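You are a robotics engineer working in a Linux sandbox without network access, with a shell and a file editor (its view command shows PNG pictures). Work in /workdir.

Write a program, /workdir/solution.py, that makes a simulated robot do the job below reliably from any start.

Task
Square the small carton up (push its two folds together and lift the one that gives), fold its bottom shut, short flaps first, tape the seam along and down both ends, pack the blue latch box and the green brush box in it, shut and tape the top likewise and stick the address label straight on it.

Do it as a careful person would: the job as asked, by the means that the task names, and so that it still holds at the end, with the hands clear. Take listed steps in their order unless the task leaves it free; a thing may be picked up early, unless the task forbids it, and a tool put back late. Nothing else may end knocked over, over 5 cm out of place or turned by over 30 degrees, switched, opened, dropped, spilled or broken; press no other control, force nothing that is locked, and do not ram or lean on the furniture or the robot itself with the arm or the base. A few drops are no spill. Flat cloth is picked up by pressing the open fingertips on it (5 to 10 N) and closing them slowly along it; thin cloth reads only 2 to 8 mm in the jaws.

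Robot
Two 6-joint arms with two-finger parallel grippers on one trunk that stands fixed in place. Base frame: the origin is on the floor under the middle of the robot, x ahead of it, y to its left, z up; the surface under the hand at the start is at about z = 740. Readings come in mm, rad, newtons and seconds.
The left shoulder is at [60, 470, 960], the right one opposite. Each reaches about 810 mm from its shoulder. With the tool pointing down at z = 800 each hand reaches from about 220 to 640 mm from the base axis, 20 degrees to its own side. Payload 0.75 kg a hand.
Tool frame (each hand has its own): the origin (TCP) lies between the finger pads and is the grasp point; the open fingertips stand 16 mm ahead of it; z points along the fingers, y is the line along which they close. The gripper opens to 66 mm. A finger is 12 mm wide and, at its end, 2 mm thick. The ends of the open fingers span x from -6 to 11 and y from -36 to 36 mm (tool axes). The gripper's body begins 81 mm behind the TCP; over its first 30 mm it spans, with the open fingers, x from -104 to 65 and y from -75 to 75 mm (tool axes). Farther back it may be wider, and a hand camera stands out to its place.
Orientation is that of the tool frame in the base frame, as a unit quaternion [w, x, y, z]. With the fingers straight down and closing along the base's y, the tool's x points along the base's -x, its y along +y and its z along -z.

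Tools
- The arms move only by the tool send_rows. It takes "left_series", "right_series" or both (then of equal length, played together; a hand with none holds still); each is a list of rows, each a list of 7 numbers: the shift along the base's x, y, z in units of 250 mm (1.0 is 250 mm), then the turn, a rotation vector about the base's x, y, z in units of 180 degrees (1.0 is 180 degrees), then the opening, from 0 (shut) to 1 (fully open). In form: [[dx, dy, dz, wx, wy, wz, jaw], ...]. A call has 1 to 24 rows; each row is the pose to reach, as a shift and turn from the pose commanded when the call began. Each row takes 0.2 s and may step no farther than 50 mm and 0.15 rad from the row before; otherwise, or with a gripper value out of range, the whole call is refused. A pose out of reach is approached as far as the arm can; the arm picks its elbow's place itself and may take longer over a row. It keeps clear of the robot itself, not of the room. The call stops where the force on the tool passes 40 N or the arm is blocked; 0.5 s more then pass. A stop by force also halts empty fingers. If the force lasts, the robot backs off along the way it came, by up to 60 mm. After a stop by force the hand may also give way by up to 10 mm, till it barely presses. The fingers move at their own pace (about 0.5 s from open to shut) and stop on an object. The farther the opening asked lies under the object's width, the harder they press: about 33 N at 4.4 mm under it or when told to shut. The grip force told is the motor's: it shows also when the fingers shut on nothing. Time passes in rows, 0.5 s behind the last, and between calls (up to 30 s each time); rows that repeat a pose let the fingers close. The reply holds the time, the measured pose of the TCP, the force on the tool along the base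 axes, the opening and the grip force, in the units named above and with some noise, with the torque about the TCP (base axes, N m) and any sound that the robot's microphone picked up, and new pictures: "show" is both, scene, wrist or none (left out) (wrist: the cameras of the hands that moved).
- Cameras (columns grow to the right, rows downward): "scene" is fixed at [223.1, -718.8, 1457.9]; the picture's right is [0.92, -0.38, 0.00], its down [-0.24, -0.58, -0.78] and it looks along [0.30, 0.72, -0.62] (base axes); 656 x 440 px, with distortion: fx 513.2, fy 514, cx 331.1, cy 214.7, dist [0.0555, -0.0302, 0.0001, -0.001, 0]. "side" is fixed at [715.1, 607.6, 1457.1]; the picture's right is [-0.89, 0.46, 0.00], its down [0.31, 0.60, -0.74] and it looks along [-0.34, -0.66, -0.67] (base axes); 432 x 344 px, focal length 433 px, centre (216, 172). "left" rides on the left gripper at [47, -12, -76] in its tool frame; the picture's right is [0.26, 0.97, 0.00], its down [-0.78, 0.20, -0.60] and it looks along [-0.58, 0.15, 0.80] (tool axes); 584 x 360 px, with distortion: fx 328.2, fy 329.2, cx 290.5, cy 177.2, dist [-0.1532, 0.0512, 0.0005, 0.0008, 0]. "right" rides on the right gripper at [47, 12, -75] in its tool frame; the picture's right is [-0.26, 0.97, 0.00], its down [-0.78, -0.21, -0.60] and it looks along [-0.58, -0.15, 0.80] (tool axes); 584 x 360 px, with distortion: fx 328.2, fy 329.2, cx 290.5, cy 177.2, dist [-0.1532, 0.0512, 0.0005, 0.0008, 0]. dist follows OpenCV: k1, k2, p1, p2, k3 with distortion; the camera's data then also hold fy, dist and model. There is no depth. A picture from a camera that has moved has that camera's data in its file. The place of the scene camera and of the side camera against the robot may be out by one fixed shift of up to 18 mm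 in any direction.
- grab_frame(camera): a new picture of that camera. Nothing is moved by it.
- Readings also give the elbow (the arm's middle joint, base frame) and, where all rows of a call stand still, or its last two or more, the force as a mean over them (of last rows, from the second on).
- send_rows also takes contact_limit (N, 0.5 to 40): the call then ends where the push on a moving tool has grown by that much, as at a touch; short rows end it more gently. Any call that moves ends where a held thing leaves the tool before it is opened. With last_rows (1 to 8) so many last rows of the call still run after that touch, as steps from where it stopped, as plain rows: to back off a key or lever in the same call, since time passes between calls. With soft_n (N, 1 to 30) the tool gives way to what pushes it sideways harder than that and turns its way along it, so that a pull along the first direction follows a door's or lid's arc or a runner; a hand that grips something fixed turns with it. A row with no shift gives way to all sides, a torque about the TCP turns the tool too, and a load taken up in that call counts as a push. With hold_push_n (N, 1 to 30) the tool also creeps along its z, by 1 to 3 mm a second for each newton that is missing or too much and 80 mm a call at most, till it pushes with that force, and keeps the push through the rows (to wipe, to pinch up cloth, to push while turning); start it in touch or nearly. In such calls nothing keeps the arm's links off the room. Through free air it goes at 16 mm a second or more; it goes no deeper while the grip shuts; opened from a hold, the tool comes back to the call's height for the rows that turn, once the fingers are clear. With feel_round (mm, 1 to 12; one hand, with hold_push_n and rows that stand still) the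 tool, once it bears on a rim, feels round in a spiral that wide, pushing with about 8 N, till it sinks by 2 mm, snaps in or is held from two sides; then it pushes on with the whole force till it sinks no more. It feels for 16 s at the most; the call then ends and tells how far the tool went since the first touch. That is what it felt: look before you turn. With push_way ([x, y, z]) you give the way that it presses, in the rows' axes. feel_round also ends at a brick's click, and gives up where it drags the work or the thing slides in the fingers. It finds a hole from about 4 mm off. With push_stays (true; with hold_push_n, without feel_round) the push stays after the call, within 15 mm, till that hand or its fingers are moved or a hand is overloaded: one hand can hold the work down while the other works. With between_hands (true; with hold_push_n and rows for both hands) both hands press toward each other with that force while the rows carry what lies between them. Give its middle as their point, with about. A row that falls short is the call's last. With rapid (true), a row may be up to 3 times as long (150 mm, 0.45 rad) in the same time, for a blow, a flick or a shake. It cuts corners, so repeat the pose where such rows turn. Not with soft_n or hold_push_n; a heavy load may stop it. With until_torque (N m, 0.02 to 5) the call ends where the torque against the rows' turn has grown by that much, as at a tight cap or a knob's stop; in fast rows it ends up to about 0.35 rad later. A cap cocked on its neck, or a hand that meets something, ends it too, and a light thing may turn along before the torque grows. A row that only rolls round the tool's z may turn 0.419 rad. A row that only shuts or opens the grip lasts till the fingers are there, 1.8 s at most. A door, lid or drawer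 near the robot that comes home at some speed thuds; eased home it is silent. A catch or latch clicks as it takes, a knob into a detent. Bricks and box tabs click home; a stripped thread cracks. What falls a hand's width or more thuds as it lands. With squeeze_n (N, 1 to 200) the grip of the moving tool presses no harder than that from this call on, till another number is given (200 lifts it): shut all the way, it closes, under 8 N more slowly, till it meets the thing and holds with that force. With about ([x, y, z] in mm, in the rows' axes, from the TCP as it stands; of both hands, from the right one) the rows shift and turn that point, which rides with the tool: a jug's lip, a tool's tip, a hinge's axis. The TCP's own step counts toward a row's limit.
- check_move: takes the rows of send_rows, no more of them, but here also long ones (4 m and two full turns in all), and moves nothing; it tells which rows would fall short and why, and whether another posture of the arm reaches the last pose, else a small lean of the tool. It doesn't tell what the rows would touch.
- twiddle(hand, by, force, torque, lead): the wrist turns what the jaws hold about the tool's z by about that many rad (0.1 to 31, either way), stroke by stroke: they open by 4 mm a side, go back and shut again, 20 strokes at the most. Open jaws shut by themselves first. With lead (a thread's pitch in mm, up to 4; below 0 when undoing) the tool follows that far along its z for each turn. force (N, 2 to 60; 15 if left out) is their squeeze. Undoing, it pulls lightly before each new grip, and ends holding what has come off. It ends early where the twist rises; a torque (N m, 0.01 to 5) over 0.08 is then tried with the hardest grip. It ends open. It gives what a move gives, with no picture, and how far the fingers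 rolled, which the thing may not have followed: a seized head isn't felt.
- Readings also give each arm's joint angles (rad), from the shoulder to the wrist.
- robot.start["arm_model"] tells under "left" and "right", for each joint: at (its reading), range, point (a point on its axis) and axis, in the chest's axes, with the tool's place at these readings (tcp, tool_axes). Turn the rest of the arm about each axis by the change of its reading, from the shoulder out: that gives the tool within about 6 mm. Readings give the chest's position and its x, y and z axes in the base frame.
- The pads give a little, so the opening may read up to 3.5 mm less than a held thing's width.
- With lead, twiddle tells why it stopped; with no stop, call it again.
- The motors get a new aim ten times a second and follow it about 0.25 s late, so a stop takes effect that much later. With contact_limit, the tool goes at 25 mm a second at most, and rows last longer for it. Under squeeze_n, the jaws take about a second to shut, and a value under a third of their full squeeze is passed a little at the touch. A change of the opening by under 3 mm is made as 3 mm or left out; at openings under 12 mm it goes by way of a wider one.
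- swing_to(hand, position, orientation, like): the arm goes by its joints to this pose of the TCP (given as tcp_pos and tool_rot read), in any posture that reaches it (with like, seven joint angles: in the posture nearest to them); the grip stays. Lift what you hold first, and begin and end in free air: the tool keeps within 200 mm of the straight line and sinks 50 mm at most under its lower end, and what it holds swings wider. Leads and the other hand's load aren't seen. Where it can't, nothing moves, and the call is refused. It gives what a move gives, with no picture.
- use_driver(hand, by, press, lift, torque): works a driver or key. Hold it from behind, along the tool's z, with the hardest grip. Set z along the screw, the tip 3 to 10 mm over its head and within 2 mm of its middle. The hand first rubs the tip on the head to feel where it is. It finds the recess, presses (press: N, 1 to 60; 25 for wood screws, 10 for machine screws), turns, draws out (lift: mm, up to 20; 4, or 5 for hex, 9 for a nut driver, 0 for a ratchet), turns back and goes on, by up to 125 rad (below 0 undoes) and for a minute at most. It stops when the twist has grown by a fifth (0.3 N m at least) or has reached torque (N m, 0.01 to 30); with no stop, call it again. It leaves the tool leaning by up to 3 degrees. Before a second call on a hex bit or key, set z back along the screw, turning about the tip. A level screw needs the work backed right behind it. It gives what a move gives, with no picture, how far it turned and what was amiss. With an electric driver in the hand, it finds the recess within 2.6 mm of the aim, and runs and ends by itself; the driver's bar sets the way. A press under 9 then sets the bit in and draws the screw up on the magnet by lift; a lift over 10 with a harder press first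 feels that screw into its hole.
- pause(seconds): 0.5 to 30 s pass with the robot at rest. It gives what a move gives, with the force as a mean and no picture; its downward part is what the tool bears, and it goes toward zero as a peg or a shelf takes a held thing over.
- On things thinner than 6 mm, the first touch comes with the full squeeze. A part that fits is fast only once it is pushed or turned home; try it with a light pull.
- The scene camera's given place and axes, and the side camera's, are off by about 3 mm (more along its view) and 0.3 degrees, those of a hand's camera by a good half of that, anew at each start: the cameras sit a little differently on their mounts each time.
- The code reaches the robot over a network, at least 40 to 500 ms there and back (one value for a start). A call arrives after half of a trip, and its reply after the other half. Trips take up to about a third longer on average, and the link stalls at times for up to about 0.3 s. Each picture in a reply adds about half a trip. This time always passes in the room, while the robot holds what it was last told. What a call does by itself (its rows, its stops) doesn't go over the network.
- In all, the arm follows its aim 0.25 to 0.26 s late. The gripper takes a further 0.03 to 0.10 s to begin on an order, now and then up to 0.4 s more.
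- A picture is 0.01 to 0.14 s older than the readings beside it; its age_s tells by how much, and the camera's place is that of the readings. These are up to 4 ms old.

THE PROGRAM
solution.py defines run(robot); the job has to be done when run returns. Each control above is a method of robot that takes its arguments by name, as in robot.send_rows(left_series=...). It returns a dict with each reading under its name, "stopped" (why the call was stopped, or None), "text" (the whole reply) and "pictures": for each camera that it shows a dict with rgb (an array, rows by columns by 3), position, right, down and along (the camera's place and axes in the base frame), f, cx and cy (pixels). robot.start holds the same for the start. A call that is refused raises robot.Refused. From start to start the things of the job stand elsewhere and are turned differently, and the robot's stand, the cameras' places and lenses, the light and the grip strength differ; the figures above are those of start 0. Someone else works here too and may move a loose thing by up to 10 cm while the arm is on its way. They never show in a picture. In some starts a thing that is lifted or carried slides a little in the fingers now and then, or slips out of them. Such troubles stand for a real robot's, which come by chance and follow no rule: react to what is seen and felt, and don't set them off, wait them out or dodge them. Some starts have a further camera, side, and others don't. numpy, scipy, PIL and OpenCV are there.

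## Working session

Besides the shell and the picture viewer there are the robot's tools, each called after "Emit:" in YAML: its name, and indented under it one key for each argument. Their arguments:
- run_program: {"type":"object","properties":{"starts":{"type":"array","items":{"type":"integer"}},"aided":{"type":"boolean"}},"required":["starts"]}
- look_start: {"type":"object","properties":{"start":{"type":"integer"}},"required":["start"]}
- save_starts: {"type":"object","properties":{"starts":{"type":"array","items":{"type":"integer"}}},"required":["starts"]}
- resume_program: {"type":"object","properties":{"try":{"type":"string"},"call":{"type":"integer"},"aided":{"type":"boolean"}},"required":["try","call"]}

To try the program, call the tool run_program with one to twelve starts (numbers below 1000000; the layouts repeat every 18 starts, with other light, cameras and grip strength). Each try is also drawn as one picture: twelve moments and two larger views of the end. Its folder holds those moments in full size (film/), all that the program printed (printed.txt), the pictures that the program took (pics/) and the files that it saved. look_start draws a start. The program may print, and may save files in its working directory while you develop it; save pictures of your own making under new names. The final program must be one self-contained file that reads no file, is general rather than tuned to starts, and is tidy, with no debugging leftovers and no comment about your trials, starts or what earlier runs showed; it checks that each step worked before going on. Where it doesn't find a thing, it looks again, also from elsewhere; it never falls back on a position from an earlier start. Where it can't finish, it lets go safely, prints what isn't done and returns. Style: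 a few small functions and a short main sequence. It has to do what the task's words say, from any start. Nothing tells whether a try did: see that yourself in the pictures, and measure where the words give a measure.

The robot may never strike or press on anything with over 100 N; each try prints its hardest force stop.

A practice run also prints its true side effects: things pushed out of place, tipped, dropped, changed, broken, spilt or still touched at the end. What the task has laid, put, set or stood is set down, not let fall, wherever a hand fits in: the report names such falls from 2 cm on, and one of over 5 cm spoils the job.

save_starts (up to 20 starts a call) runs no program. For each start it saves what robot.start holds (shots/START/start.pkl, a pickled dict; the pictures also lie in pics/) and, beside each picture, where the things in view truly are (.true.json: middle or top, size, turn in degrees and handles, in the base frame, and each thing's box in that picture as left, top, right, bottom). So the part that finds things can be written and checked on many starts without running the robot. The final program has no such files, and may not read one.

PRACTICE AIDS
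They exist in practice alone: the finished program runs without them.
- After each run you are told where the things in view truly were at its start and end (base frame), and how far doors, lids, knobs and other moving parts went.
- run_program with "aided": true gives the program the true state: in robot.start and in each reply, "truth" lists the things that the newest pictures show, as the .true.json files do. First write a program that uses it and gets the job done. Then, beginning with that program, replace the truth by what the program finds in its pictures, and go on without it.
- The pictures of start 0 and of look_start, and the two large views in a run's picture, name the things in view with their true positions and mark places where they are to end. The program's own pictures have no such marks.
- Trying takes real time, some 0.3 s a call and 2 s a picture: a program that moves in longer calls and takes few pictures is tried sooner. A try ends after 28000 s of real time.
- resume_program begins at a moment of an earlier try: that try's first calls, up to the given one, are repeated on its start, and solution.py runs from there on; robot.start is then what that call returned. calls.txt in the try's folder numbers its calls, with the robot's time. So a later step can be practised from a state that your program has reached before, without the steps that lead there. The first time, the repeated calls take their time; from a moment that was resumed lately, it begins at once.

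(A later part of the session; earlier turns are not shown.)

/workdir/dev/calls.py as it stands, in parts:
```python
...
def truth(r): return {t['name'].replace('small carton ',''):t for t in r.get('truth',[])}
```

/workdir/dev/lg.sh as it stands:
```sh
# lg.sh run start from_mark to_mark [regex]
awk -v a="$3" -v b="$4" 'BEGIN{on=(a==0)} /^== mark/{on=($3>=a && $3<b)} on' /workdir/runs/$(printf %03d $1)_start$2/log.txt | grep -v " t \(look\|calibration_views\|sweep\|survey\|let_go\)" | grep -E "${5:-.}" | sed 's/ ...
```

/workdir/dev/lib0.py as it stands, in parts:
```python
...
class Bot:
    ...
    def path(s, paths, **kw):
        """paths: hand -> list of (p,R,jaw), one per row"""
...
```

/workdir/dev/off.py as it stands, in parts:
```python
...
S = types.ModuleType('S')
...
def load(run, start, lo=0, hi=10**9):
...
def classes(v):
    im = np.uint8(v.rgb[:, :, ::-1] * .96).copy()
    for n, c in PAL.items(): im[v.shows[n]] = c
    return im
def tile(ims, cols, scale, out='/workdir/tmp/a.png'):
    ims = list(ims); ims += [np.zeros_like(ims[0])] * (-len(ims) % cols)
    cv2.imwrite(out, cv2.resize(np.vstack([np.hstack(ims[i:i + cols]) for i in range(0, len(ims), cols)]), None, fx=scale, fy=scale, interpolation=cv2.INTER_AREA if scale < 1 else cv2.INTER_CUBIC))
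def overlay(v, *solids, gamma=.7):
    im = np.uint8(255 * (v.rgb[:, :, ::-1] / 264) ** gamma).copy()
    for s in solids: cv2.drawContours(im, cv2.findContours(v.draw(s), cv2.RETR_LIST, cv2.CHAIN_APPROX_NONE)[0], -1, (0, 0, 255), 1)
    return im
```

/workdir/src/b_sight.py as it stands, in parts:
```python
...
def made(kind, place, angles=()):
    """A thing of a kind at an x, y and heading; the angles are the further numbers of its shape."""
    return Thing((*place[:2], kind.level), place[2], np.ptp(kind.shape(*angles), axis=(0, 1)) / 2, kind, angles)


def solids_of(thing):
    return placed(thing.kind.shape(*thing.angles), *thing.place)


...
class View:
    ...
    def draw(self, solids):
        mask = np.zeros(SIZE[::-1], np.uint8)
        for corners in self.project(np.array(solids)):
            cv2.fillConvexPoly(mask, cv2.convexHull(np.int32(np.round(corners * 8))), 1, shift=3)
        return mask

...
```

```bash
cd /workdir; for s in 19 20 21 22 24 25 27 28 30 32 33 34; do stat -c '%y' runs/053_start$s/log.txt runs/053_start$s/mark_1.pkl runs/053_start$s/film.png | cut -c12-19 | tr '\n' ' '; echo $s; done; for s in 19 27 32 33 28; do echo "--- $s"; W=200 bash dev/lg.sh 53 $s 10 11 "SEE|FAILED|STOP" | head -12; done
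```

```text
02:22:21 02:06:18 00:00:00 19
02:11:04 02:05:03 00:00:00 20
02:10:57 02:08:41 00:00:00 21
02:13:00 02:06:33 00:00:00 22
02:12:31 02:06:36 00:00:00 24
02:12:59 02:05:52 00:00:00 25
02:24:41 02:06:23 00:00:00 27
02:27:33 02:06:02 00:00:00 28
02:34:04 02:05:46 00:00:00 30
02:30:44 02:05:33 00:00:00 32
02:23:01 02:06:09 00:00:00 33
02:15:26 02:05:27 00:00:00 34
--- 19
   SEE blue box guess (359 230 150) -> [360.8 228.2 149.5]  True 0.98 182 (true [365.0 226.0 760.0] 59.0 0)
   SEE blue box guess (354 -8 135) -> [353.3 -11.3 134. ]  False 0.03 63 (true [354.0 -14.0 767.0] 43.0 0)
   SEE blue box guess (354 -8 128) -> [352.5 -11.9 132.4]  False 0.01 56 (true [354.0 -14.0 767.0] 43.0 0)
FAILED pack the blue box : the blue box does not lie in its place in the carton
   SEE blue box guess (354 -8 135) -> [354.8 -10.9 134.9]  False 0.13 77 (true [354.0 -14.0 767.0] 43.0 0)
   SEE blue box guess (334 12 150) -> [332.3   9.6 145.5]  False -0.18 28 (true [354.0 -14.0 767.0] 43.0 0)
   SEE blue box guess (354 -8 135) -> [355.1 -12.4 134.1]  False 0.30 147 (true [354.0 -14.0 767.0] 43.0 0)
   SEE blue box guess (344 -18 135) -> [354.3 -12.9 133.4]  False 0.27 147 (true [354.0 -14.0 767.0] 43.0 0)
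   SEE blue box guess (354 -8 135) -> [353.8  -7.9 135.1]  False -0.88 0 (true [354.0 -14.0 767.0] 43.0 0)
   SEE blue box guess (204 -158 45) -> [ 203.8 -157.9   45.1]  False -0.13 0 (true [354.0 -14.0 767.0] 43.0 0)
FAILED pack the blue box : the blue box is not to be seen as it should be
   SEE blue box guess (354 -8 135) -> [354.8 -12.1 133.5]  False 0.12 77 (true [354.0 -14.0 767.0] 43.0 0)
--- 27
   SEE blue box guess (314 215 180) -> [314.  215.  180.1]  True 0.99 182 (true [318.0 214.0 760.0] -90.0 0)
   SEE blue box guess (372 -13 136) -> [360.3  -6.3 138.4]  False -0.31 56 (true [372.0 -19.0 767.0] -135.0 0)
   SEE blue box guess (372 -23 121) -> [368.1 -20.5 122.9]  False -0.12 28 (true [372.0 -19.0 767.0] -135.0 0)
FAILED pack the blue box : the blue box does not lie in its place in the carton
   SEE blue box guess (372 -13 136) -> [365.6   3.  135.2]  False -0.74 14 (true [372.0 -19.0 767.0] -135.0 0)
   SEE blue box guess (222 37 46) -> [221.9  36.7  46.1]  False -0.20 0 (true [372.0 -19.0 767.0] -135.0 0)
   SEE blue box guess (372 -13 136) -> [374.2 -18.6 135.9]  False 0.29 238 (true [372.0 -19.0 767.0] -135.0 0)
   SEE blue box guess (402 -43 151) -> [400.9 -44.5 140.9]  False -0.06 98 (true [372.0 -19.0 767.0] -135.0 0)
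   SEE blue box guess (372 -13 136) -> [361.5  -7.  137.2]  False -0.56 49 (true [372.0 -19.0 767.0] -135.0 0)
   SEE blue box guess (222 -163 46) -> [ 221.9 -163.3   46.1]  False 0.00 0 (true [372.0 -19.0 767.0] -135.0 0)
FAILED pack the blue box : the blue box is not to be seen as it should be
   SEE blue box guess (372 -13 136) -> [361.   -2.3 135.2]  False -0.67 21 (true [372.0 -19.0 767.0] -135.0 0)
--- 32
   SEE blue box guess (483 200 120) -> [490.4 204.2 128.8]  True 0.92 210 (true [489.0 203.0 760.0] -141.0 0)
   SEE blue box guess (483 200 120) -> [490.4 204.2 128.8]  True 0.92 210 (true [489.0 203.0 760.0] -141.0 0)
   SEE blue box guess (490 204 129) -> [491.2 204.8 129.1]  True 0.94 280 (true [489.0 203.0 760.0] -141.0 0)
   SEE blue box guess (491 205 129) -> [490.3 203.5 129. ]  True 0.92 203 (true [489.0 203.0 760.0] -141.0 0)
   SEE blue box guess (377 -9 135) -> [364.1   2.7 137.2]  False -0.51 49 (true [374.0 -12.0 768.0] -135.0 0)
   SEE blue box guess (237 -159 45) -> [ 237.2 -158.7   44.7]  False -0.10 0 (true [374.0 -12.0 768.0] -135.0 0)
FAILED pack the blue box : the blue box does not lie in its place in the carton
   SEE blue box guess (377 -9 135) -> [386.1   3.7 135.6]  False -0.89 7 (true [374.0 -12.0 768.0] -135.0 0)
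   SEE blue box guess (227 51 45) -> [227.2  51.3  44.7]  False -0.08 0 (true [374.0 -12.0 768.0] -135.0 0)
   SEE blue box guess (377 -9 135) -> [376.6 -12.6 138.2]  False 0.31 196 (true [374.0 -12.0 768.0] -135.0 0)
   SEE blue box guess (377 -9 135) -> [376.6 -12.6 138.2]  False 0.31 196 (true [374.0 -12.0 768.0] -135.0 0)
   SEE blue box guess (377 -9 135) -> [365.7   5.4 133.2]  False -0.77 28 (true [374.0 -12.0 768.0] -135.0 0)
--- 33
   SEE blue box guess (318 290 30) -> [317.1 291.7  29.5]  True 0.91 140 (true [312.0 292.0 760.0] 120.0 0)
   SEE blue box guess (376 -9 135) -> [375.6  -9.4 135.2]  False -0.84 0 (true [368.0 -10.0 767.0] -134.0 0)
   SEE blue box guess (256 -159 45) -> [ 255.6 -159.4   45.2]  False -0.06 0 (true [368.0 -10.0 767.0] -134.0 0)
FAILED pack the blue box : the blue box does not lie in its place in the carton
   SEE blue box guess (376 -9 135) -> [375.6  -9.4 135.2]  False -0.93 0 (true [368.0 -10.0 767.0] -134.0 0)
   SEE blue box guess (226 51 45) -> [225.6  50.6  45.2]  False -0.00 0 (true [368.0 -10.0 767.0] -134.0 0)
   SEE blue box guess (376 -9 135) -> [370.2 -13.4 140.6]  False 0.19 119 (true [368.0 -10.0 767.0] -134.0 0)
   SEE blue box guess (376 -19 143) -> [370.8 -12.8 139.7]  False 0.19 126 (true [368.0 -10.0 767.0] -134.0 0)
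   SEE blue box guess (376 -9 135) -> [363.3   0.7 134.5]  False -0.60 49 (true [368.0 -10.0 767.0] -134.0 0)
   SEE blue box guess (226 -159 45) -> [ 225.6 -159.4   45.2]  False -0.00 0 (true [368.0 -10.0 767.0] -134.0 0)
FAILED pack the blue box : the blue box is not to be seen as it should be
   SEE blue box guess (376 -9 135) -> [375.6  -9.4 135.2]  False -0.93 0 (true [368.0 -10.0 767.0] -134.0 0)
--- 28
   SEE blue box guess (447 185 150) -> [450.4 181.  149. ]  True 0.98 210 (true [457.0 185.0 760.0] -120.0 0)
  #415 STOP row 7 (left hand): the held thing left the tool; the commanded pose is now the 
FAILED pack the blue box : the blue box has slipped out of the left hand
   SEE blue box guess (348 1 135) -> [347.7   0.6 134.6]  False -0.97 0 (true [459.0 195.0 760.0] -122.0 0)
   SEE blue box guess (198 61 45) -> [197.7  60.6  44.6]  False -0.04 0 (true [459.0 195.0 760.0] -122.0 0)
   SEE blue box guess (453 179 149) -> [452.  192.5 148.6]  True 0.96 217 (true [459.0 195.0 760.0] -122.0 0)
   SEE blue box guess (452 192 149) -> [451.1 191.4 146.3]  True 0.99 196 (true [459.0 195.0 760.0] -122.0 0)
   SEE blue box guess (348 1 135) -> [335.4  10.5 136.2]  False -0.42 56 (true [355.0 -1.0 767.0] -133.0 0)
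   SEE blue box guess (228 -149 45) -> [ 227.7 -149.4   44.6]  False -0.01 0 (true [355.0 -1.0 767.0] -133.0 0)
FAILED pack the blue box : the blue box does not lie in its place in the carton
   SEE blue box guess (348 1 135) -> [335.6  13.4 134.4]  False -0.52 42 (true [355.0 -1.0 767.0] -133.0 0)
   SEE blue box guess (198 51 45) -> [197.7  50.6  44.6]  False -0.35 0 (true [355.0 -1.0 767.0] -133.0 0)
```

```bash
cd /workdir; cat > tmp/t3.py <<'E'
import sys; sys.path.insert(0,'/workdir/dev')
from off import *
ims=[]
for start in (19,27,33):
    arms,views,T=load(53,start,300)
    vs=[v for v in views if 'is_packed' in v.who][:1]+[v for v in views if 'locate' in v.who and 'take_box' in v.who][:1]
    for v in vs:
        t=v.truth['blue latch box']; s=S.solids_of(S.made(S.BLUE,(*t['centre'][:2],t['yaw']+90)))+7*S.Z
        ims+= [overlay(v,s),classes(v)]
        m=v.draw(s+0)>0; print(start,v.n,v.place,np.percentile(v.rgb[m],(25,50,75),axis=0).round().tolist())
tile(ims,4,0.55)
E
python3 tmp/t3.py
```

```text
19 367 [ 351.5   -5.6 1095.1] [[83.0, 108.0, 142.0], [135.0, 145.0, 177.0], [198.0, 211.0, 215.0]]
19 381 [ 275.6   18.1 1073.6] [[84.0, 111.0, 160.0], [122.0, 134.0, 181.0], [186.0, 200.0, 211.0]]
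27 382 [ 371.2  -12.5 1092. ] [[102.0, 129.0, 163.0], [127.0, 141.0, 192.0], [175.0, 187.0, 212.0]]
27 396 [ 293.8   13.  1070.8] [[97.0, 127.0, 186.0], [142.0, 159.0, 209.0], [217.0, 225.0, 237.0]]
33 376 [ 373.1   -8.2 1096.7] [[89.0, 106.0, 131.0], [109.0, 118.0, 157.0], [155.0, 160.0, 175.0]]
33 390 [ 296.5   15.2 1074.2] [[87.0, 107.0, 155.0], [120.0, 131.0, 178.0], [190.0, 195.0, 204.0]]
```

View /workdir/tmp/a.png

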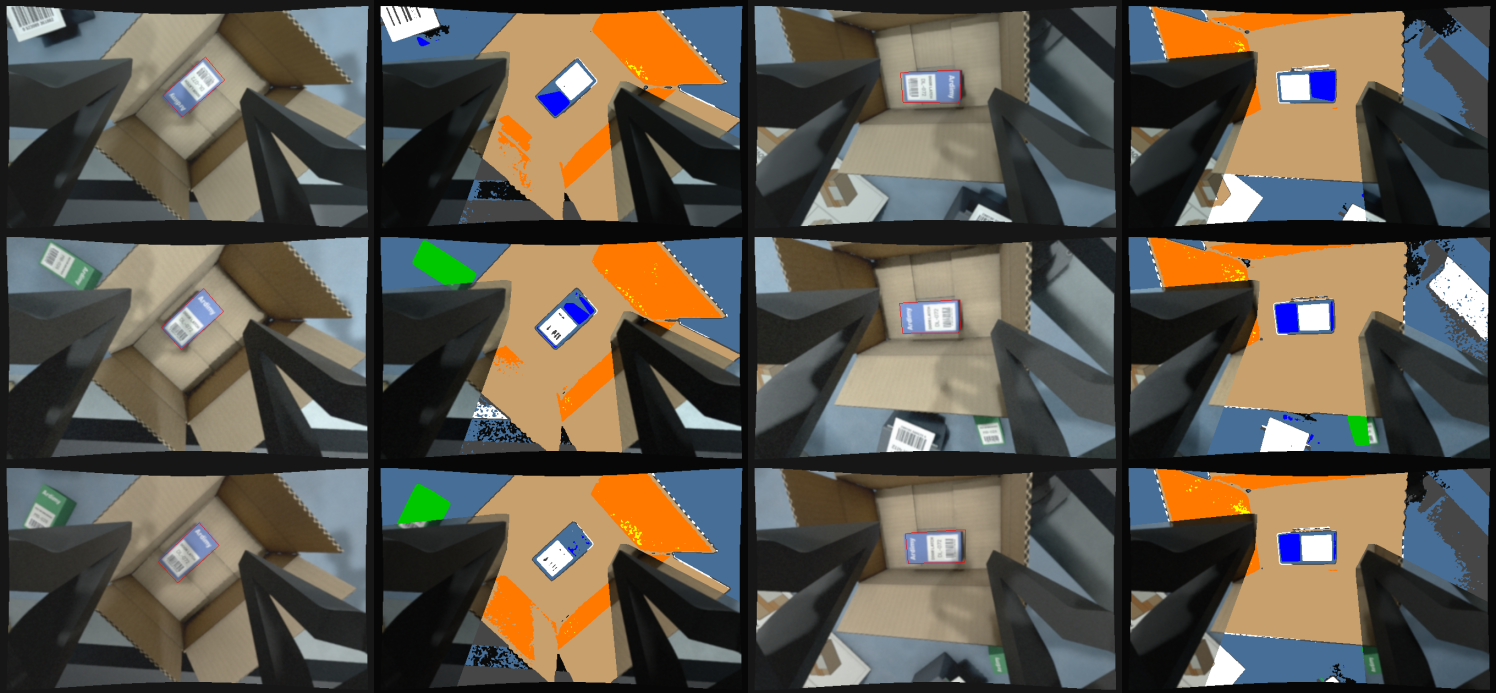

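```bash
cd /workdir; echo 21; grep -E "SEE|FAILED|STOP|cal|plan" runs/053_start21/log.txt | sed 's/, / /g' | cut -c1-140 | head -40; grep -n -B8 -A3 "#140 STOP" runs/053_start21/log.txt | cut -c1-120; echo 20; W=150 bash dev/lg.sh 53 20 2 3 | head -30
```

```text
21
#17 55s t calibration_views:790 L(249 -34 868) e(1 1 -3) F(1 -1 -1) g66 w2 b[0 ? 0 0] t[0 ? 0 0] C(392 -154 742) h-72
#19 61s t calibration_views:790 L(393 -81 906) e(-1 1 -3) F(-3 3 -1) g66 w2 b[0 ? 0 0] t[0 ? 0 0] C(392 -154 742) h-72
#22 69s t calibration_views:790 L(494 17 884) e(-2 1 -4) F(0 1 -2) g66 w2 b[0 ? 0 0] t[0 ? 0 0] C(392 -154 742) h-72
#25 78s t calibration_views:790 L(395 7 886) e(1 0 -3) F(0 0 -2) g66 w2 b[0 ? 0 0] t[0 ? 0 0] C(392 -154 742) h-72
#29 93s t calibration_views:790 L(479 -21 904) e(0 0 -5) F(3 -3 0) g66 w2 b[0 ? 0 0] t[0 ? 0 0] C(392 -154 742) h-72
#31 98s t calibration_views:790 L(227 -110 886) e(0 0 -4) F(0 -4 0) g66 w2 b[0 ? 0 0] t[0 ? 0 0] C(392 -154 742) h-72
#34 106s t calibration_views:790 L(395 6 885) e(-1 0 -4) F(0 -1 -1) g66 w2 b[0 ? 0 0] t[0 ? 0 0] C(392 -154 742) h-72
#37 117s t calibration_views:792 L(309 370 998) e(-1 0 -2) F(-1 0 -1) g66 w2 b[0 ? 0 0] t[0 ? 0 0] C(392 -154 742) h-72
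#38 121s t calibration_views:790 R(317 -368 887) e(1 0 -3) F(0 0 0) g66 w2 b[0 ? 0 0] t[0 ? 0 0] C(392 -154 742) h-72
#40 127s t calibration_views:790 R(249 -168 982) e(-1 0 -3) F(0 -1 -1) g66 w2 b[0 ? 0 0] t[0 ? 0 0] C(392 -154 742) h-72
#42 133s t calibration_views:790 R(322 -494 870) e(0 0 -2) F(2 1 0) g66 w2 b[0 ? 0 0] t[0 ? 0 0] C(392 -154 742) h-72
#45 143s t calibration_views:790 R(252 -168 986) e(-1 0 -2) F(1 1 0) g66 w2 b[0 0 0 0] t[0 ? 0 0] C(392 -154 742) h-72
#49 160s t calibration_views:790 R(498 -463 884) e(0 0 -4) F(0 0 0) g66 w2 b[? ? 0 0] t[0 ? 0 0] C(392 -154 742) h-72
#51 166s t calibration_views:790 R(495 -464 885) e(0 1 -2) F(2 0 0) g66 w2 b[? 0 0 0] t[? 0 0 0] C(392 -154 742) h-72
#54 175s t calibration_views:790 R(252 -167 987) e(-1 0 0) F(-1 0 0) g66 w2 b[0 0 0 0] t[0 ? 0 0] C(392 -154 742) h-72
#57 184s t calibration_views:792 R(308 -371 997) e(-2 -1 -3) F(0 0 -1) g66 w2 b[0 ? 0 0] t[0 ? 0 0] C(392 -154 742) h-72
   SEE blue box guess (308 194 108) -> [305.7 187.4 117.3]  False 0.49 987 ('true' [308.0 186.0 760.0] 28.0 0)
   SEE blue box guess (306 187 117) -> [306.  187.5 116.9]  False 0.59 168 ('true' [308.0 186.0 760.0] 28.0 0)
   SEE blue box guess (306 187 117) -> [306.  187.5 116.9]  False 0.59 168 ('true' [308.0 186.0 760.0] 28.0 0)
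   SEE blue box guess (306 187 117) -> [305.9 188.4 118.6]  False 0.40 182 ('true' [308.0 186.0 760.0] 28.0 0)
   SEE blue box guess (306 187 117) -> [305.9 188.4 118.6]  False 0.40 182 ('true' [308.0 186.0 760.0] 28.0 0)
   SEE blue box guess (306 187 117) -> [303.3 186.3 112.6]  False 0.10 126 ('true' [308.0 186.0 760.0] 28.0 0)
   SEE blue box guess (316 197 117) -> [303.8 186.6 114.3]  False 0.11 147 ('true' [308.0 186.0 760.0] 28.0 0)
FAILED find the things : the blue box is not to be seen as it should be
#88 285s t calibration_views:790 L(242 -31 870) e(-1 1 -2) F(0 2 -1) g66 w2 b[0 ? 0 0] t[0 ? 0 0] C(392 -154 742) h-72
#91 293s t calibration_views:790 L(467 4 904) e(1 2 -6) F(9 -5 1) g66 w2 b[0 ? 0 0] t[0 ? 0 0] C(392 -154 742) h-72
#93 299s t calibration_views:790 L(382 29 885) e(0 1 -3) F(0 -1 0) g66 w2 b[0 ? 0 0] t[0 ? 0 0] C(392 -154 742) h-72
#96 308s t calibration_views:790 L(482 39 886) e(-1 -1 -2) F(1 0 0) g66 w2 b[0 ? 0 0] t[0 ? 0 0] C(392 -154 742) h-72
#101 329s t calibration_views:790 L(382 28 886) e(-1 0 -3) F(1 -1 -1) g66 w2 b[0 ? 0 0] t[0 ? 0 0] C(392 -154 742) h-72
#103 334s t calibration_views:790 L(382 -59 909) e(-1 0 -1) F(2 -7 1) g66 w2 b[0 ? 0 0] t[0 ? 0 0] C(392 -154 742) h-72
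#105 340s t calibration_views:790 L(220 -108 886) e(-2 0 -4) F(0 -2 0) g66 w2 b[0 ? 0 0] t[0 ? 0 0] C(392 -154 742) h-72
#109 355s t calibration_views:792 L(309 370 999) e(-1 0 -1) F(0 -2 0) g66 w2 b[0 ? 0 0] t[0 ? 0 0] C(392 -154 742) h-72
#110 358s t calibration_views:790 R(344 -355 887) e(-1 1 -3) F(-2 0 -1) g66 w2 b[0 ? 0 0] t[0 ? 0 0] C(392 -154 742) h-72
#112 364s t calibration_views:790 R(256 -154 982) e(0 0 -4) F(1 -2 -1) g66 w2 b[0 ? 0 0] t[0 ? 0 0] C(392 -154 742) h-72
#114 371s t calibration_views:790 R(505 -288 906) e(0 0 -3) F(2 1 0) g66 w2 b[0 ? 0 0] t[0 ? 0 0] C(392 -154 742) h-72
#116 377s t calibration_views:790 R(353 -483 870) e(0 0 -2) F(-2 -1 -1) g66 w2 b[0 ? 0 0] t[0 ? 0 0] C(392 -154 742) h-72
#119 387s t calibration_views:790 R(260 -155 986) e(0 -1 -2) F(0 0 0) g66 w2 b[0 0 0 0] t[0 ? 0 0] C(392 -154 742) h-72
#125 412s t calibration_views:790 R(524 -432 885) e(0 0 -2) F(1 0 0) g66 w2 b[0 ? 0 0] t[0 ? 0 0] C(392 -154 742) h-72
#127 418s t calibration_views:790 R(329 -285 1021) e(0 0 -1) F(2 0 1) g66 w2 b[0 0 0 0] t[? 0 ? 0] C(392 -154 742) h-72
#130 427s t calibration_views:792 R(309 -370 997) e(-1 0 -3) F(-1 0 -1) g66 w2 b[0 ? 0 0] t[0 ? 0 0] C(392 -154 742) h-72
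70-   SEE leaflet guess (700 -112 -96) -> [ 702.3 -115.6  -94.8]  True 0.94 4606 ('true', [703.0, -119.0, 873.0], -95.0,
71-cal [ 0.8  0.1  0.1 -2.9  0.7  0.2] [-0.2 -0.2  0.2  2.5 -1.   4.8] 172 468
72-== mark 1 call 132 make room
73-#133 469s t approach:763 L(293 208 825) e(-1 -1 -3) F(2 -2 1) g66 w2 b[0 ? 0 0] t[0 ? 0 0] C(392 -154 742) h-72
74-   SEE blue box guess (306 187 118) -> [305.9 190.4 118.8]  True 0.87 224 ('true', [308.0, 186.0, 760.0], 28.0, 0)
75-#136 474s m take_box:1143 L(305 191 791) e(0 0 -2) F(1 0 -2) g66 w2 b[0 ? 0 0] t[0 ? 0 0] C(392 -154 742) h-72
76-#138 478s m take_box:1145 L(304 192 756) e(-2 1 -2) F(-1 2 -1) g66 w2 b[0 ? 0 0] t[0 ? 0 0] C(392 -154 742) h-72
77-#139 480s g take_box:1146 L(304 192 757) e(-2 2 -1) F(-3 2 0) g49 w2 b[0 ? 0 0] t[0 ? 0 0] C(392 -154 742) h-72
78:  #140 STOP row 6 (left hand): the held thing left the tool; the commanded pose is now the 
79-FAILED make room : the blue box has slipped out of the left hand
80-#142 486s g let_go:1648 L(306 191 817) e(0 0 0) F(1 -1 1) g12 w2 b[0 ? 0 0] t[0 ? 0 0] C(392 -154 742) h-72
81-#143 488s m let_go:1649 L(301 199 904) e(0 1 -2) F(1 -1 -2) g12 w2 b[0 ? 0 0] t[0 ? 0 0] C(392 -154 742) h-72
20
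== mark 2 call 98 square the carton up
   SEE carton guess (431 -278 -90) -> [ 430.6 -277.   -89.6] [2.8] True 0.99 1484 w2 C(437 -281 742) h-90
#103 310s t drag:1219 R(430 -353 789) e(-1 -1 -4) F(-1 0 -2) g66 w2 C(437 -281 742) h-90
#104 312s m drag:1220 R(427 -355 749) e(-4 -3 -3) F(-8 -2 12) g66 w2 C(437 -281 742) h-90
#105 316s m drag:1221 R(335 -353 750) e(-3 -1 -2) F(-2 -1 3) g66 w2 C(370 -279 742) h-95
#106 318s m drag:1222 R(341 -351 793) e(3 1 0) F(2 1 -1) g66 w2 C(370 -279 742) h-94
   SEE carton guess (347 -277 -90) -> [ 362.  -275.   -94.2] [3.2] True 0.99 1351 w2 C(370 -279 742) h-94
#109 329s t raise_fold:1243 L(369 -149 821) e(-2 1 1) F(-4 7 -1) g0 R(344 -515 823) e(-3 1 -4) F(-1 0 -1) g66 w2 C(370 -279 742) h-94
#110 331s m raise_fold:1244 L(372 -151 754) e(1 0 -1) F(-5 8 1) g0 R(347 -515 762) e(0 -1 -4) F(2 1 -3) g66 w2 C(370 -279 742) h-94
#112 334s m raise_fold:1247 L(371 -151 738) e(0 1 -2) F(-1 2 3) g0 R(344 -514 747) e(-3 1 -2) F(-2 0 18) g65 w2 C(370 -279 742) h-94
#113 336s m raise_fold:1249 L(372 -155 739) e(2 3 -1) F(-3 5 3) g0 R(346 -509 754) e(-2 0 -2) F(-1 1 0) g66 w2 C(370 -279 742) h-94
#114 337s m keep_level:1231 R(346 -509 755) e(-1 -1 -2) F(-2 1 -1) g66 w2 C(370 -279 742) h-94
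#115 339s m raise_fold:1251 L(366 -176 767) e(-8 -6 3) F(3 -4 0) g0 R(348 -496 756) e(0 6 -1) F(-2 1 -1) g66 w2 C(370 -272 742) h-94
#116 340s m raise_fold:1253 L(353 -183 768) e(-20 -13 3) F(5 -8 -2) g0 R(348 -490 756) e(0 13 0) F(1 -2 0) g66 w2 C(371 -265 742) h-94
#117 343s m raise_fold:1255 L(353 -185 771) e(-21 -15 6) F(-5 9 0) g0 R(347 -484 784) e(-1 15 -2) F(5 0 -1) g66 w2 C(372 -262 742) h-95
#118 345s m raise_fold:1258 L(366 -175 767) e(-7 -6 2) F(-4 4 2) g0 R(351 -479 823) e(2 3 0) F(3 0 -1) g66 w2 C(372 -262 742) h-95
#119 348s m raise_fold:1258 L(367 -174 766) e(-7 -5 2) F(-8 12 2) g0 R(352 -455 854) e(1 3 -1) F(2 0 0) g66 w2 C(372 -262 742) h-95
#120 350s m raise_fold:1258 L(367 -174 765) e(-7 -4 1) F(-7 11 1) g0 R(354 -423 878) e(1 5 0) F(2 1 0) g66 w2 C(372 -262 742) h-95
#121 352s m raise_fold:1258 L(368 -175 769) e(-6 -6 4) F(-8 12 3) g0 R(357 -387 894) e(1 4 1) F(0 -1 0) g66 w2 C(372 -262 742) h-95
#122 354s m raise_fold:1258 L(367 -174 765) e(-7 -4 1) F(-7 11 2) g0 R(360 -348 897) e(2 5 -1) F(4 0 1) g66 w2 C(372 -262 742) h-95
#123 356s m bend_walls:1268 R(355 -353 891) e(-3 0 -8) F(-1 0 -1) g66 w2 C(372 -262 742) h-95
#124 358s m bend_walls:1269 L(376 -138 799) e(0 1 -5) F(5 -7 -2) g0 w2 C(372 -262 742) h-95
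#125 363s t bend_walls:1271 L(306 370 998) e(-4 0 -2) F(0 0 1) g66 w2 C(372 -262 742) h-95
#126 366s m bend_walls:1272 R(360 -280 868) e(-4 -2 -10) F(1 1 0) g66 w2 C(372 -262 742) h-95
#127 369s m bend_walls:1273 R(360 -279 866) e(-4 -3 -10) F(2 0 -1) g66 w2 C(372 -262 742) h-95
#128 371s m bend_walls:1275 R(361 -271 845) e(-4 -3 -10) F(0 0 -1) g66 w2 C(372 -262 742) h-95
#129 372s m keep_level:1231 R(362 -271 857) e(-3 -2 -7) F(0 0 -1) g66 w2 C(372 -262 742) h-95
#131 383s m bend_walls:1278 R(361 -328 917) e(1 0 -1) F(2 1 0) g66 w2 C(372 -262 742) h-95
#132 385s m bend_walls:1279 R(361 -328 962) e(0 0 -2) F(2 2 1) g66 w2 C(372 -262 742) h-95
   SEE carton guess (362 -275 -94) -> [ 364.5 -261.9  -95. ] [88.1] False 0.46 574 w2 C(372 -262 742) h-95
```

```bash
cd /workdir; echo 22; W=150 bash dev/lg.sh 53 22 1 3 | sed 's/ w2 .*//' | head -64
```

```text
22
== mark 1 call 59 make room
#60 207s t approach:763 L(350 124 825) e(0 -1 -2) F(1 -2 0) g66
   SEE green box guess (372 114 152) -> [369.8 114.5 152.2]  True 0.96 224 (true [372.0 112.0 756.0] 62.0 0)
#64 213s m take_box:1143 L(369 115 792) e(-1 1 -1) F(0 -1 0) g66
#65 215s m take_box:1145 L(369 115 757) e(-1 0 -1) F(0 0 1) g66
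#66 217s g take_box:1146 L(370 114 757) e(0 0 -1) F(2 -3 0) g43
#67 219s m take_box:1149 L(369 115 814) e(-1 1 -4) F(2 -3 -1) g43
#68 225s t set_box:1159 L(380 231 825) e(-1 1 -3) F(-2 1 -2) g43
#69 226s m set_box:1160 L(380 230 798) e(-1 0 -2) F(2 -1 -1) g43
#71 230s m set_box:1162 L(379 231 768) e(-1 1 -2) F(-2 2 -3) g43
#72 232s m set_box:1163 L(381 230 758) e(0 0 0) F(-2 2 4) g43
#73 234s g set_box:1165 L(381 230 758) e(0 0 1) F(-1 1 0) g50
#74 236s m set_box:1166 L(381 229 780) e(0 0 -3) F(2 -1 -2) g50
#75 238s m set_box:1167 L(381 230 825) e(0 0 -3) F(2 -1 0) g50
#76 242s t approach:763 L(382 -4 826) e(-1 0 -2) F(2 -4 0) g66
   SEE blue box guess (407 1 10) -> [404.3  -0.3   9.7]  True 0.97 231 (true [407.0 -2.0 760.0] 99.0 0)
#79 246s m take_box:1143 L(404 0 790) e(0 0 -3) F(4 -7 0) g66 w2
#82 252s m take_box:1145 L(404 0 758) e(-1 0 0) F(-4 6 -2) g66 w2
#83 253s g take_box:1146 L(404 0 758) e(-1 0 0) F(0 1 0) g48 w2
#84 256s m take_box:1149 L(404 0 814) e(-1 0 -4) F(0 1 -3) g48 w2
  #85 STOP row 7 (left hand): the held thing left the tool; the commanded pose is now the 
FAILED make room : the blue box has slipped out of the left hand
#87 268s g let_go:1648 L(447 54 867) e(0 0 0) F(0 0 0) g12 w2
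#88 271s m let_go:1649 L(439 53 951) e(-1 0 -5) F(8 -9 4) g12 w2
#90 277s g let_go:1648 R(317 -370 1000) e(0 0 0) F(0 0 1) g66 w2
#91 279s m let_go:1649 R(308 -372 1089) e(-1 -1 -1) F(-2 0 -2) g66
   SEE blue box guess (447 54 190) -> [447.3  53.7 189.7]  False -0.42 0 (true [401.0 20.0 760.0] 103.0 0)
   SEE blue box guess (397 24 190) -> [401.1  24.2 193.4]  True 0.67 273 (true [401.0 20.0 760.0] 103.0 0)
#96 299s t approach:763 L(376 20 825) e(-1 1 -3) F(2 -4 0) g66 w2
   SEE blue box guess (401 24 193) -> [398.6  21.8 194. ]  True 0.97 224 (true [401.0 20.0 760.0] 103.0 0)
#100 305s m take_box:1143 L(399 23 793) e(0 1 0) F(-5 8 0) g66 w2
#101 307s m take_box:1145 L(398 23 757) e(0 1 -1) F(-4 7 0) g66 w2
#102 309s g take_box:1146 L(399 22 758) e(1 0 0) F(-1 2 0) g49 w2
#103 311s m take_box:1149 L(397 23 814) e(-1 1 -4) F(0 1 -4) g49 w2
#104 321s t set_box:1159 L(498 262 825) e(-2 2 -3) F(-3 2 -2) g49 w2
#105 323s m set_box:1160 L(500 260 798) e(-1 0 -2) F(1 -1 -1) g49 w2
#107 326s m set_box:1162 L(499 262 767) e(-2 2 -3) F(-2 2 -1) g49 w2
#108 329s m set_box:1163 L(502 261 758) e(1 1 1) F(-2 1 3) g49 w2
#109 331s g set_box:1165 L(502 260 759) e(1 0 1) F(-1 1 1) g56 w2
#110 333s m set_box:1166 L(501 261 782) e(0 1 -1) F(0 1 0) g56 w2
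#111 335s m set_box:1167 L(501 261 826) e(0 1 -2) F(4 -2 0) g56 w2
#112 338s t make_room:1182 L(309 371 997) e(-1 1 -3) F(2 0 0) g64 w2
plan [ 390. -115.  137.] [390.  -5. 137.]
== mark 2 call 114 square the carton up
   SEE carton guess (556 -230 -114) -> [ 555.3 -229.8 -114.3] [2.3] True 0.99 1295 w2
#119 356s t drag:1219 R(524 -298 790) e(-1 0 -3) F(4 2 -1) g66 w2
#120 359s m drag:1220 R(521 -299 750) e(-4 -1 -2) F(-7 -2 12) g66 w2
#122 366s m drag:1221 R(364 -212 751) e(3 -2 -2) F(2 -3 5) g66 w2
#123 368s m drag:1222 R(361 -210 790) e(1 0 -3) F(4 3 -2) g66 w2
   SEE carton guess (399 -146 -114) -> [ 401.3 -140.  -115.3] [5.1] True 0.99 896 w2
#126 380s t raise_fold:1243 L(455 -25 817) e(-1 1 -3) F(5 -4 0) g0 R(300 -361 825) e(-1 -1 -2) F(0 -1 -2) g66 w2
#127 383s m raise_fold:1244 L(453 -26 752) e(-1 2 -3) F(-8 8 1) g0 R(300 -358 763) e(-1 0 -2) F(0 -1 0) g66 w2
#131 390s m raise_fold:1247 L(455 -27 743) e(-2 3 -7) F(1 -2 0) g0 R(296 -359 743) e(-5 -1 -5) F(2 1 -1) g66 w2
#132 392s m raise_fold:1249 L(454 -34 749) e(-2 2 -7) F(4 -4 -1) g0 R(305 -352 752) e(1 0 -1) F(2 0 -1) g66 w2
#133 393s m keep_level:1231 R(305 -352 753) e(1 0 0) F(2 -1 0) g66 w2
#134 395s m raise_fold:1251 L(440 -53 759) e(-15 -9 -5) F(-6 6 0) g0 R(311 -341 756) e(4 6 2) F(2 1 -1) g66 w2
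#135 397s m keep_level:1231 R(311 -342 754) e(5 5 3) F(0 1 -1) g66 w2
#136 398s m raise_fold:1253 L(420 -67 758) e(-35 -23 -6) F(10 -10 -3) g0 R(312 -339 754) e(6 8 3) F(-2 -2 -3) g66 w2
#137 400s m keep_level:1231 R(313 -339 754) e(7 8 4) F(-3 0 0) g66 w2
#138 401s m keep_level:1231 R(314 -338 754) e(7 9 5) F(-2 -1 0) g66 w2
#139 403s m keep_level:1231 R(314 -338 754) e(8 9 6) F(-1 -1 0) g66 w2
#140 406s m raise_fold:1255 L(421 -69 766) e(-33 -26 2) F(-9 8 0) g0 R(319 -335 793) e(11 9 7) F(2 0 0) g66 w2
#141 409s m raise_fold:1258 L(443 -52 763) e(-12 -8 -1) F(-10 9 2) g0 R(317 -328 825) e(2 1 2) F(-3 -1 -1) g66 w2
#142 411s m raise_fold:1258 L(443 -51 763) e(-12 -7 -1) F(-10 8 2) g0 R(328 -306 857) e(3 1 3) F(2 0 0) g66 w2
```

```bash
cd /workdir; f() { W=${4:-125} bash dev/lg.sh 53 $1 $2 $3 | sed 's/ w2 .*//'; }; echo 24; f 24 1 2 | sed -n '14,34p'; echo 28; f 28 1 2 | grep -B9 -A1 FAILED; echo 32;  f 32 1 3 | grep -B3 -A3 STOP; echo 25; f 25 3 4 150| head -14; echo 28;  f 28 3 4 150| head -12; echo 19; f 19 0 4 150| grep -B2 -A2 "#109 STOP"
```

```text
24
#77 267s m set_box:1167 L(389 230 826) e(0 0 -2) F(1 0 -1) g50
#78 272s t approach:763 L(466 86 825) e(0 -1 -3) F(-4 3 -1) g65
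   SEE blue box guess (441 82 11) -> [444.8  82.9  11.9]  True 0.94 217 (true [442.0 82.0 760.0] -79.0 0)
#81 276s m take_box:1143 L(443 83 787) e(-1 0 -6) F(-2 2 -2) g65
#85 284s m take_box:1145 L(446 82 761) e(1 -1 3) F(-7 6 0) g65
#86 286s g take_box:1146 L(446 82 762) e(1 -1 4) F(-1 0 0) g48
#87 288s m take_box:1149 L(446 83 816) e(1 1 -2) F(9 -7 -1) g48
#88 293s t set_box:1159 L(526 205 819) e(-12 -10 -9) F(2 -6 3) g48
#89 295s m set_box:1160 L(528 207 799) e(-10 -8 -1) F(-17 4 2) g48
#93 302s m set_box:1162 L(543 217 781) e(4 2 11) F(-21 9 11) g48
  #94 STOP row 7 (left hand): the force on the tool passed its limit at 46 N (the readings
#95 307s m set_box:1163 L(543 216 779) e(4 1 22) F(-8 8 21) g48
FAILED make room : the blue box has not got to its place
#97 310s g let_go:1648 R(311 -370 999) e(0 1 -1) F(0 -1 -1) g66
#98 312s m let_go:1649 R(303 -373 1089) e(-1 1 -1) F(-2 -1 -2) g66
#100 318s m put_back:1426 L(538 217 789) e(-1 2 -8) F(11 -4 -3) g48
#101 322s t put_back:1427 L(444 82 930) e(-1 -1 -3) F(-6 4 -4) g48
#102 327s m put_back:1428 L(443 84 774) e(-2 1 -4) F(-7 7 -2) g48
#103 329s m put_back:1430 L(443 83 761) e(-2 0 3) F(-2 1 6) g48
#104 331s g put_back:1431 L(444 82 761) e(0 -1 3) F(-5 3 1) g66
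#105 334s m put_back:1433 L(463 87 844) e(0 1 -2) F(-8 7 -1) g66
28
   SEE green box guess (326 146 22) -> [327.6 149.6  23.5]  True 0.97 224 (true [334.0 149.0 756.0] -67.0 0)
#65 215s m take_box:1143 L(326 150 793) e(-1 0 0) F(-1 2 -1) g66
#66 217s m take_box:1145 L(327 150 758) e(0 0 0) F(0 1 -1) g66
#67 219s g take_box:1146 L(328 150 758) e(0 0 0) F(1 0 0) g43
#68 222s m take_box:1149 L(327 150 816) e(0 1 -2) F(-1 1 -2) g43
#69 227s t set_box:1159 L(326 215 825) e(-1 0 -3) F(-2 0 -3) g43
#70 229s m set_box:1160 L(326 216 797) e(-1 1 -3) F(-1 2 -2) g43
#74 236s m set_box:1162 L(328 215 773) e(1 0 3) F(1 -1 2) g43
#75 238s m set_box:1163 L(331 213 770) e(4 -2 13) F(-6 7 20) g44
FAILED make room : the green box has not got to its place
#77 240s g let_go:1648 R(519 -636 1005) e(0 0 0) F(0 1 0) g66
32
#117 373s t raise_fold:1243 L(333 112 816) e(-2 1 -4) F(1 -2 -1) g0 R(425 -245 824) e(-1 -1 -3) F(2 1 -1) g66
#118 375s m raise_fold:1244 L(337 110 753) e(1 0 -2) F(1 0 -1) g0 R(425 -243 762) e(-1 0 -3) F(1 0 -2) g66
#121 381s m raise_fold:1247 L(335 111 741) e(-1 1 1) F(-3 4 9) g0 R(423 -244 748) e(-2 -1 -1) F(-2 -1 17) g65
  #122 STOP row 5 (left hand): the force on the tool passed its limit at 40 N (the readings
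#123 385s m raise_fold:1249 L(336 107 741) e(-1 3 1) F(-6 10 17) g0 R(424 -237 754) e(-1 -1 -3) F(0 0 0) g66
#124 387s m keep_level:1231 R(421 -239 754) e(-3 -2 -5) F(-2 -1 0) g66
#125 388s m keep_level:1231 R(421 -239 754) e(-3 -2 -6) F(-3 -2 -1) g66
25
== mark 3 call 144 stand it on its head
#146 388s t stand_up:1297 R(212 -243 915) e(1 1 -2) F(-1 0 -1) g66 w92 c(352 -236 819) h95
#149 394s m stand_up:1299 R(312 -237 894) e(1 0 -1) F(1 1 -1) g66 w92 c(352 -236 819) h95
#150 395s g stand_up:1300 R(312 -237 895) e(1 0 -1) F(0 0 1) g3 w91 c(351 -234 819) h95
  #153 STOP row 13 (right hand): the arm was blocked; the commanded pose is now the measure
  #154 STOP row 12 (right hand): the arm was blocked; the commanded pose is now the measure
  #159 STOP row 11 (right hand): the force on the tool passed its limit at 40 N (the readin
FAILED stand it on its head : an arm is blocked
#161 436s g let_go:1648 L(322 -49 1030) e(34 13 3) F(-1 0 -1) g66 w73 b[0 0 0 -42] c(324 -192 897) h135 z[-0.05 0.62 -0.78]
#162 439s m let_go:1649 L(319 -15 1098) e(35 13 -1) F(2 -1 2) g66 w72 b[0 0 0 -42] c(325 -192 897) h135 z[-0.05 0.61 -0.79]
#165 449s m put_back:1426 R(297 -202 1023) e(-1 -1 -1) F(-1 -2 -3) g2 w75 b[0 0 0 -40] c(322 -188 935) h136 z[-0.06 0.6 -0.8]
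#167 457s t put_back:1427 R(311 -240 1068) e(0 -2 -2) F(0 -2 -1) g2 w88 b[0 0 0 -24] c(388 -239 1021) h87 z[0.02 0.91 0.41]
#168 462s m put_back:1428 R(311 -237 913) e(0 0 -2) F(0 -1 -2) g2 w88 b[0 0 0 -24] c(388 -236 866) h87 z[0.02 0.91 0.42]
#169 464s m put_back:1430 R(312 -235 903) e(0 2 8) F(-1 1 13) g2 w88 b[0 0 6 -23] c(390 -235 857) h87 z[0.01 0.9 0.43]
28
== mark 3 call 181 stand it on its head
#183 524s t stand_up:1297 R(234 -199 915) e(-1 2 -1) F(0 -2 1) g66 w91 c(377 -241 819) h74
#186 530s m stand_up:1299 R(331 -230 894) e(1 -1 0) F(0 -2 0) g66 w91 c(377 -241 819) h74
#187 532s g stand_up:1300 R(331 -230 894) e(1 -1 0) F(0 0 0) g2 w90 c(377 -240 819) h74
  #189 STOP row 12 (right hand): the arm was blocked; the commanded pose is now the measure
  #190 STOP row 9 (right hand): the arm was blocked; the commanded pose is now the measured
#197 580s m stand_up:1304 R(322 -173 929) e(4 -2 1) F(0 1 0) g2 w89 b[1 -1 -1 -4] c(376 -116 874) h133 z[-0.02 0.07 -1.0]
#201 586s m stand_up:1307 R(320 -168 915) e(2 3 8) F(2 2 11) g2 w87 b[1 -1 -1 -2] c(378 -110 866) h134
#202 588s g stand_up:1308 R(319 -168 914) e(1 3 7) F(1 2 2) g40 w87 b[1 -1 -1 -4] c(377 -110 866) h135
#203 591s m stand_up:1310 R(319 -169 1027) e(1 2 -1) F(3 4 2) g40 w87 b[1 -1 -1 -4] c(377 -110 866) h135
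   SEE carton guess (370 -115 137) -> [ 368.4 -114.   136.7] [87.5 -0.  -1.9 -3.5  6.1] True 0.92 2114 w87 b[1 -1 -1 -4] c(377 -110 866) h135
19
#104 281s t raise_fold:1243 L(469 17 815) e(-1 -1 -5) F(4 -4 -2) g0 R(300 -307 826) e(1 -1 -2) F(2 1 -1) g66
#105 283s m raise_fold:1244 L(468 17 753) e(-1 0 -2) F(2 -2 0) g0 R(298 -305 764) e(-1 0 -1) F(-1 -1 1) g66
  #109 STOP row 7 (right hand): the force on the tool passed its limit at 44 N (the reading
#110 291s m raise_fold:1247 L(469 18 740) e(0 1 0) F(4 -1 8) g0 R(297 -308 748) e(-2 -3 -1) F(-5 -5 20) g66
#111 293s m raise_fold:1249 L(470 16 740) e(4 5 0) F(10 0 10) g0 R(303 -299 757) e(1 1 0) F(0 1 0) g66
```

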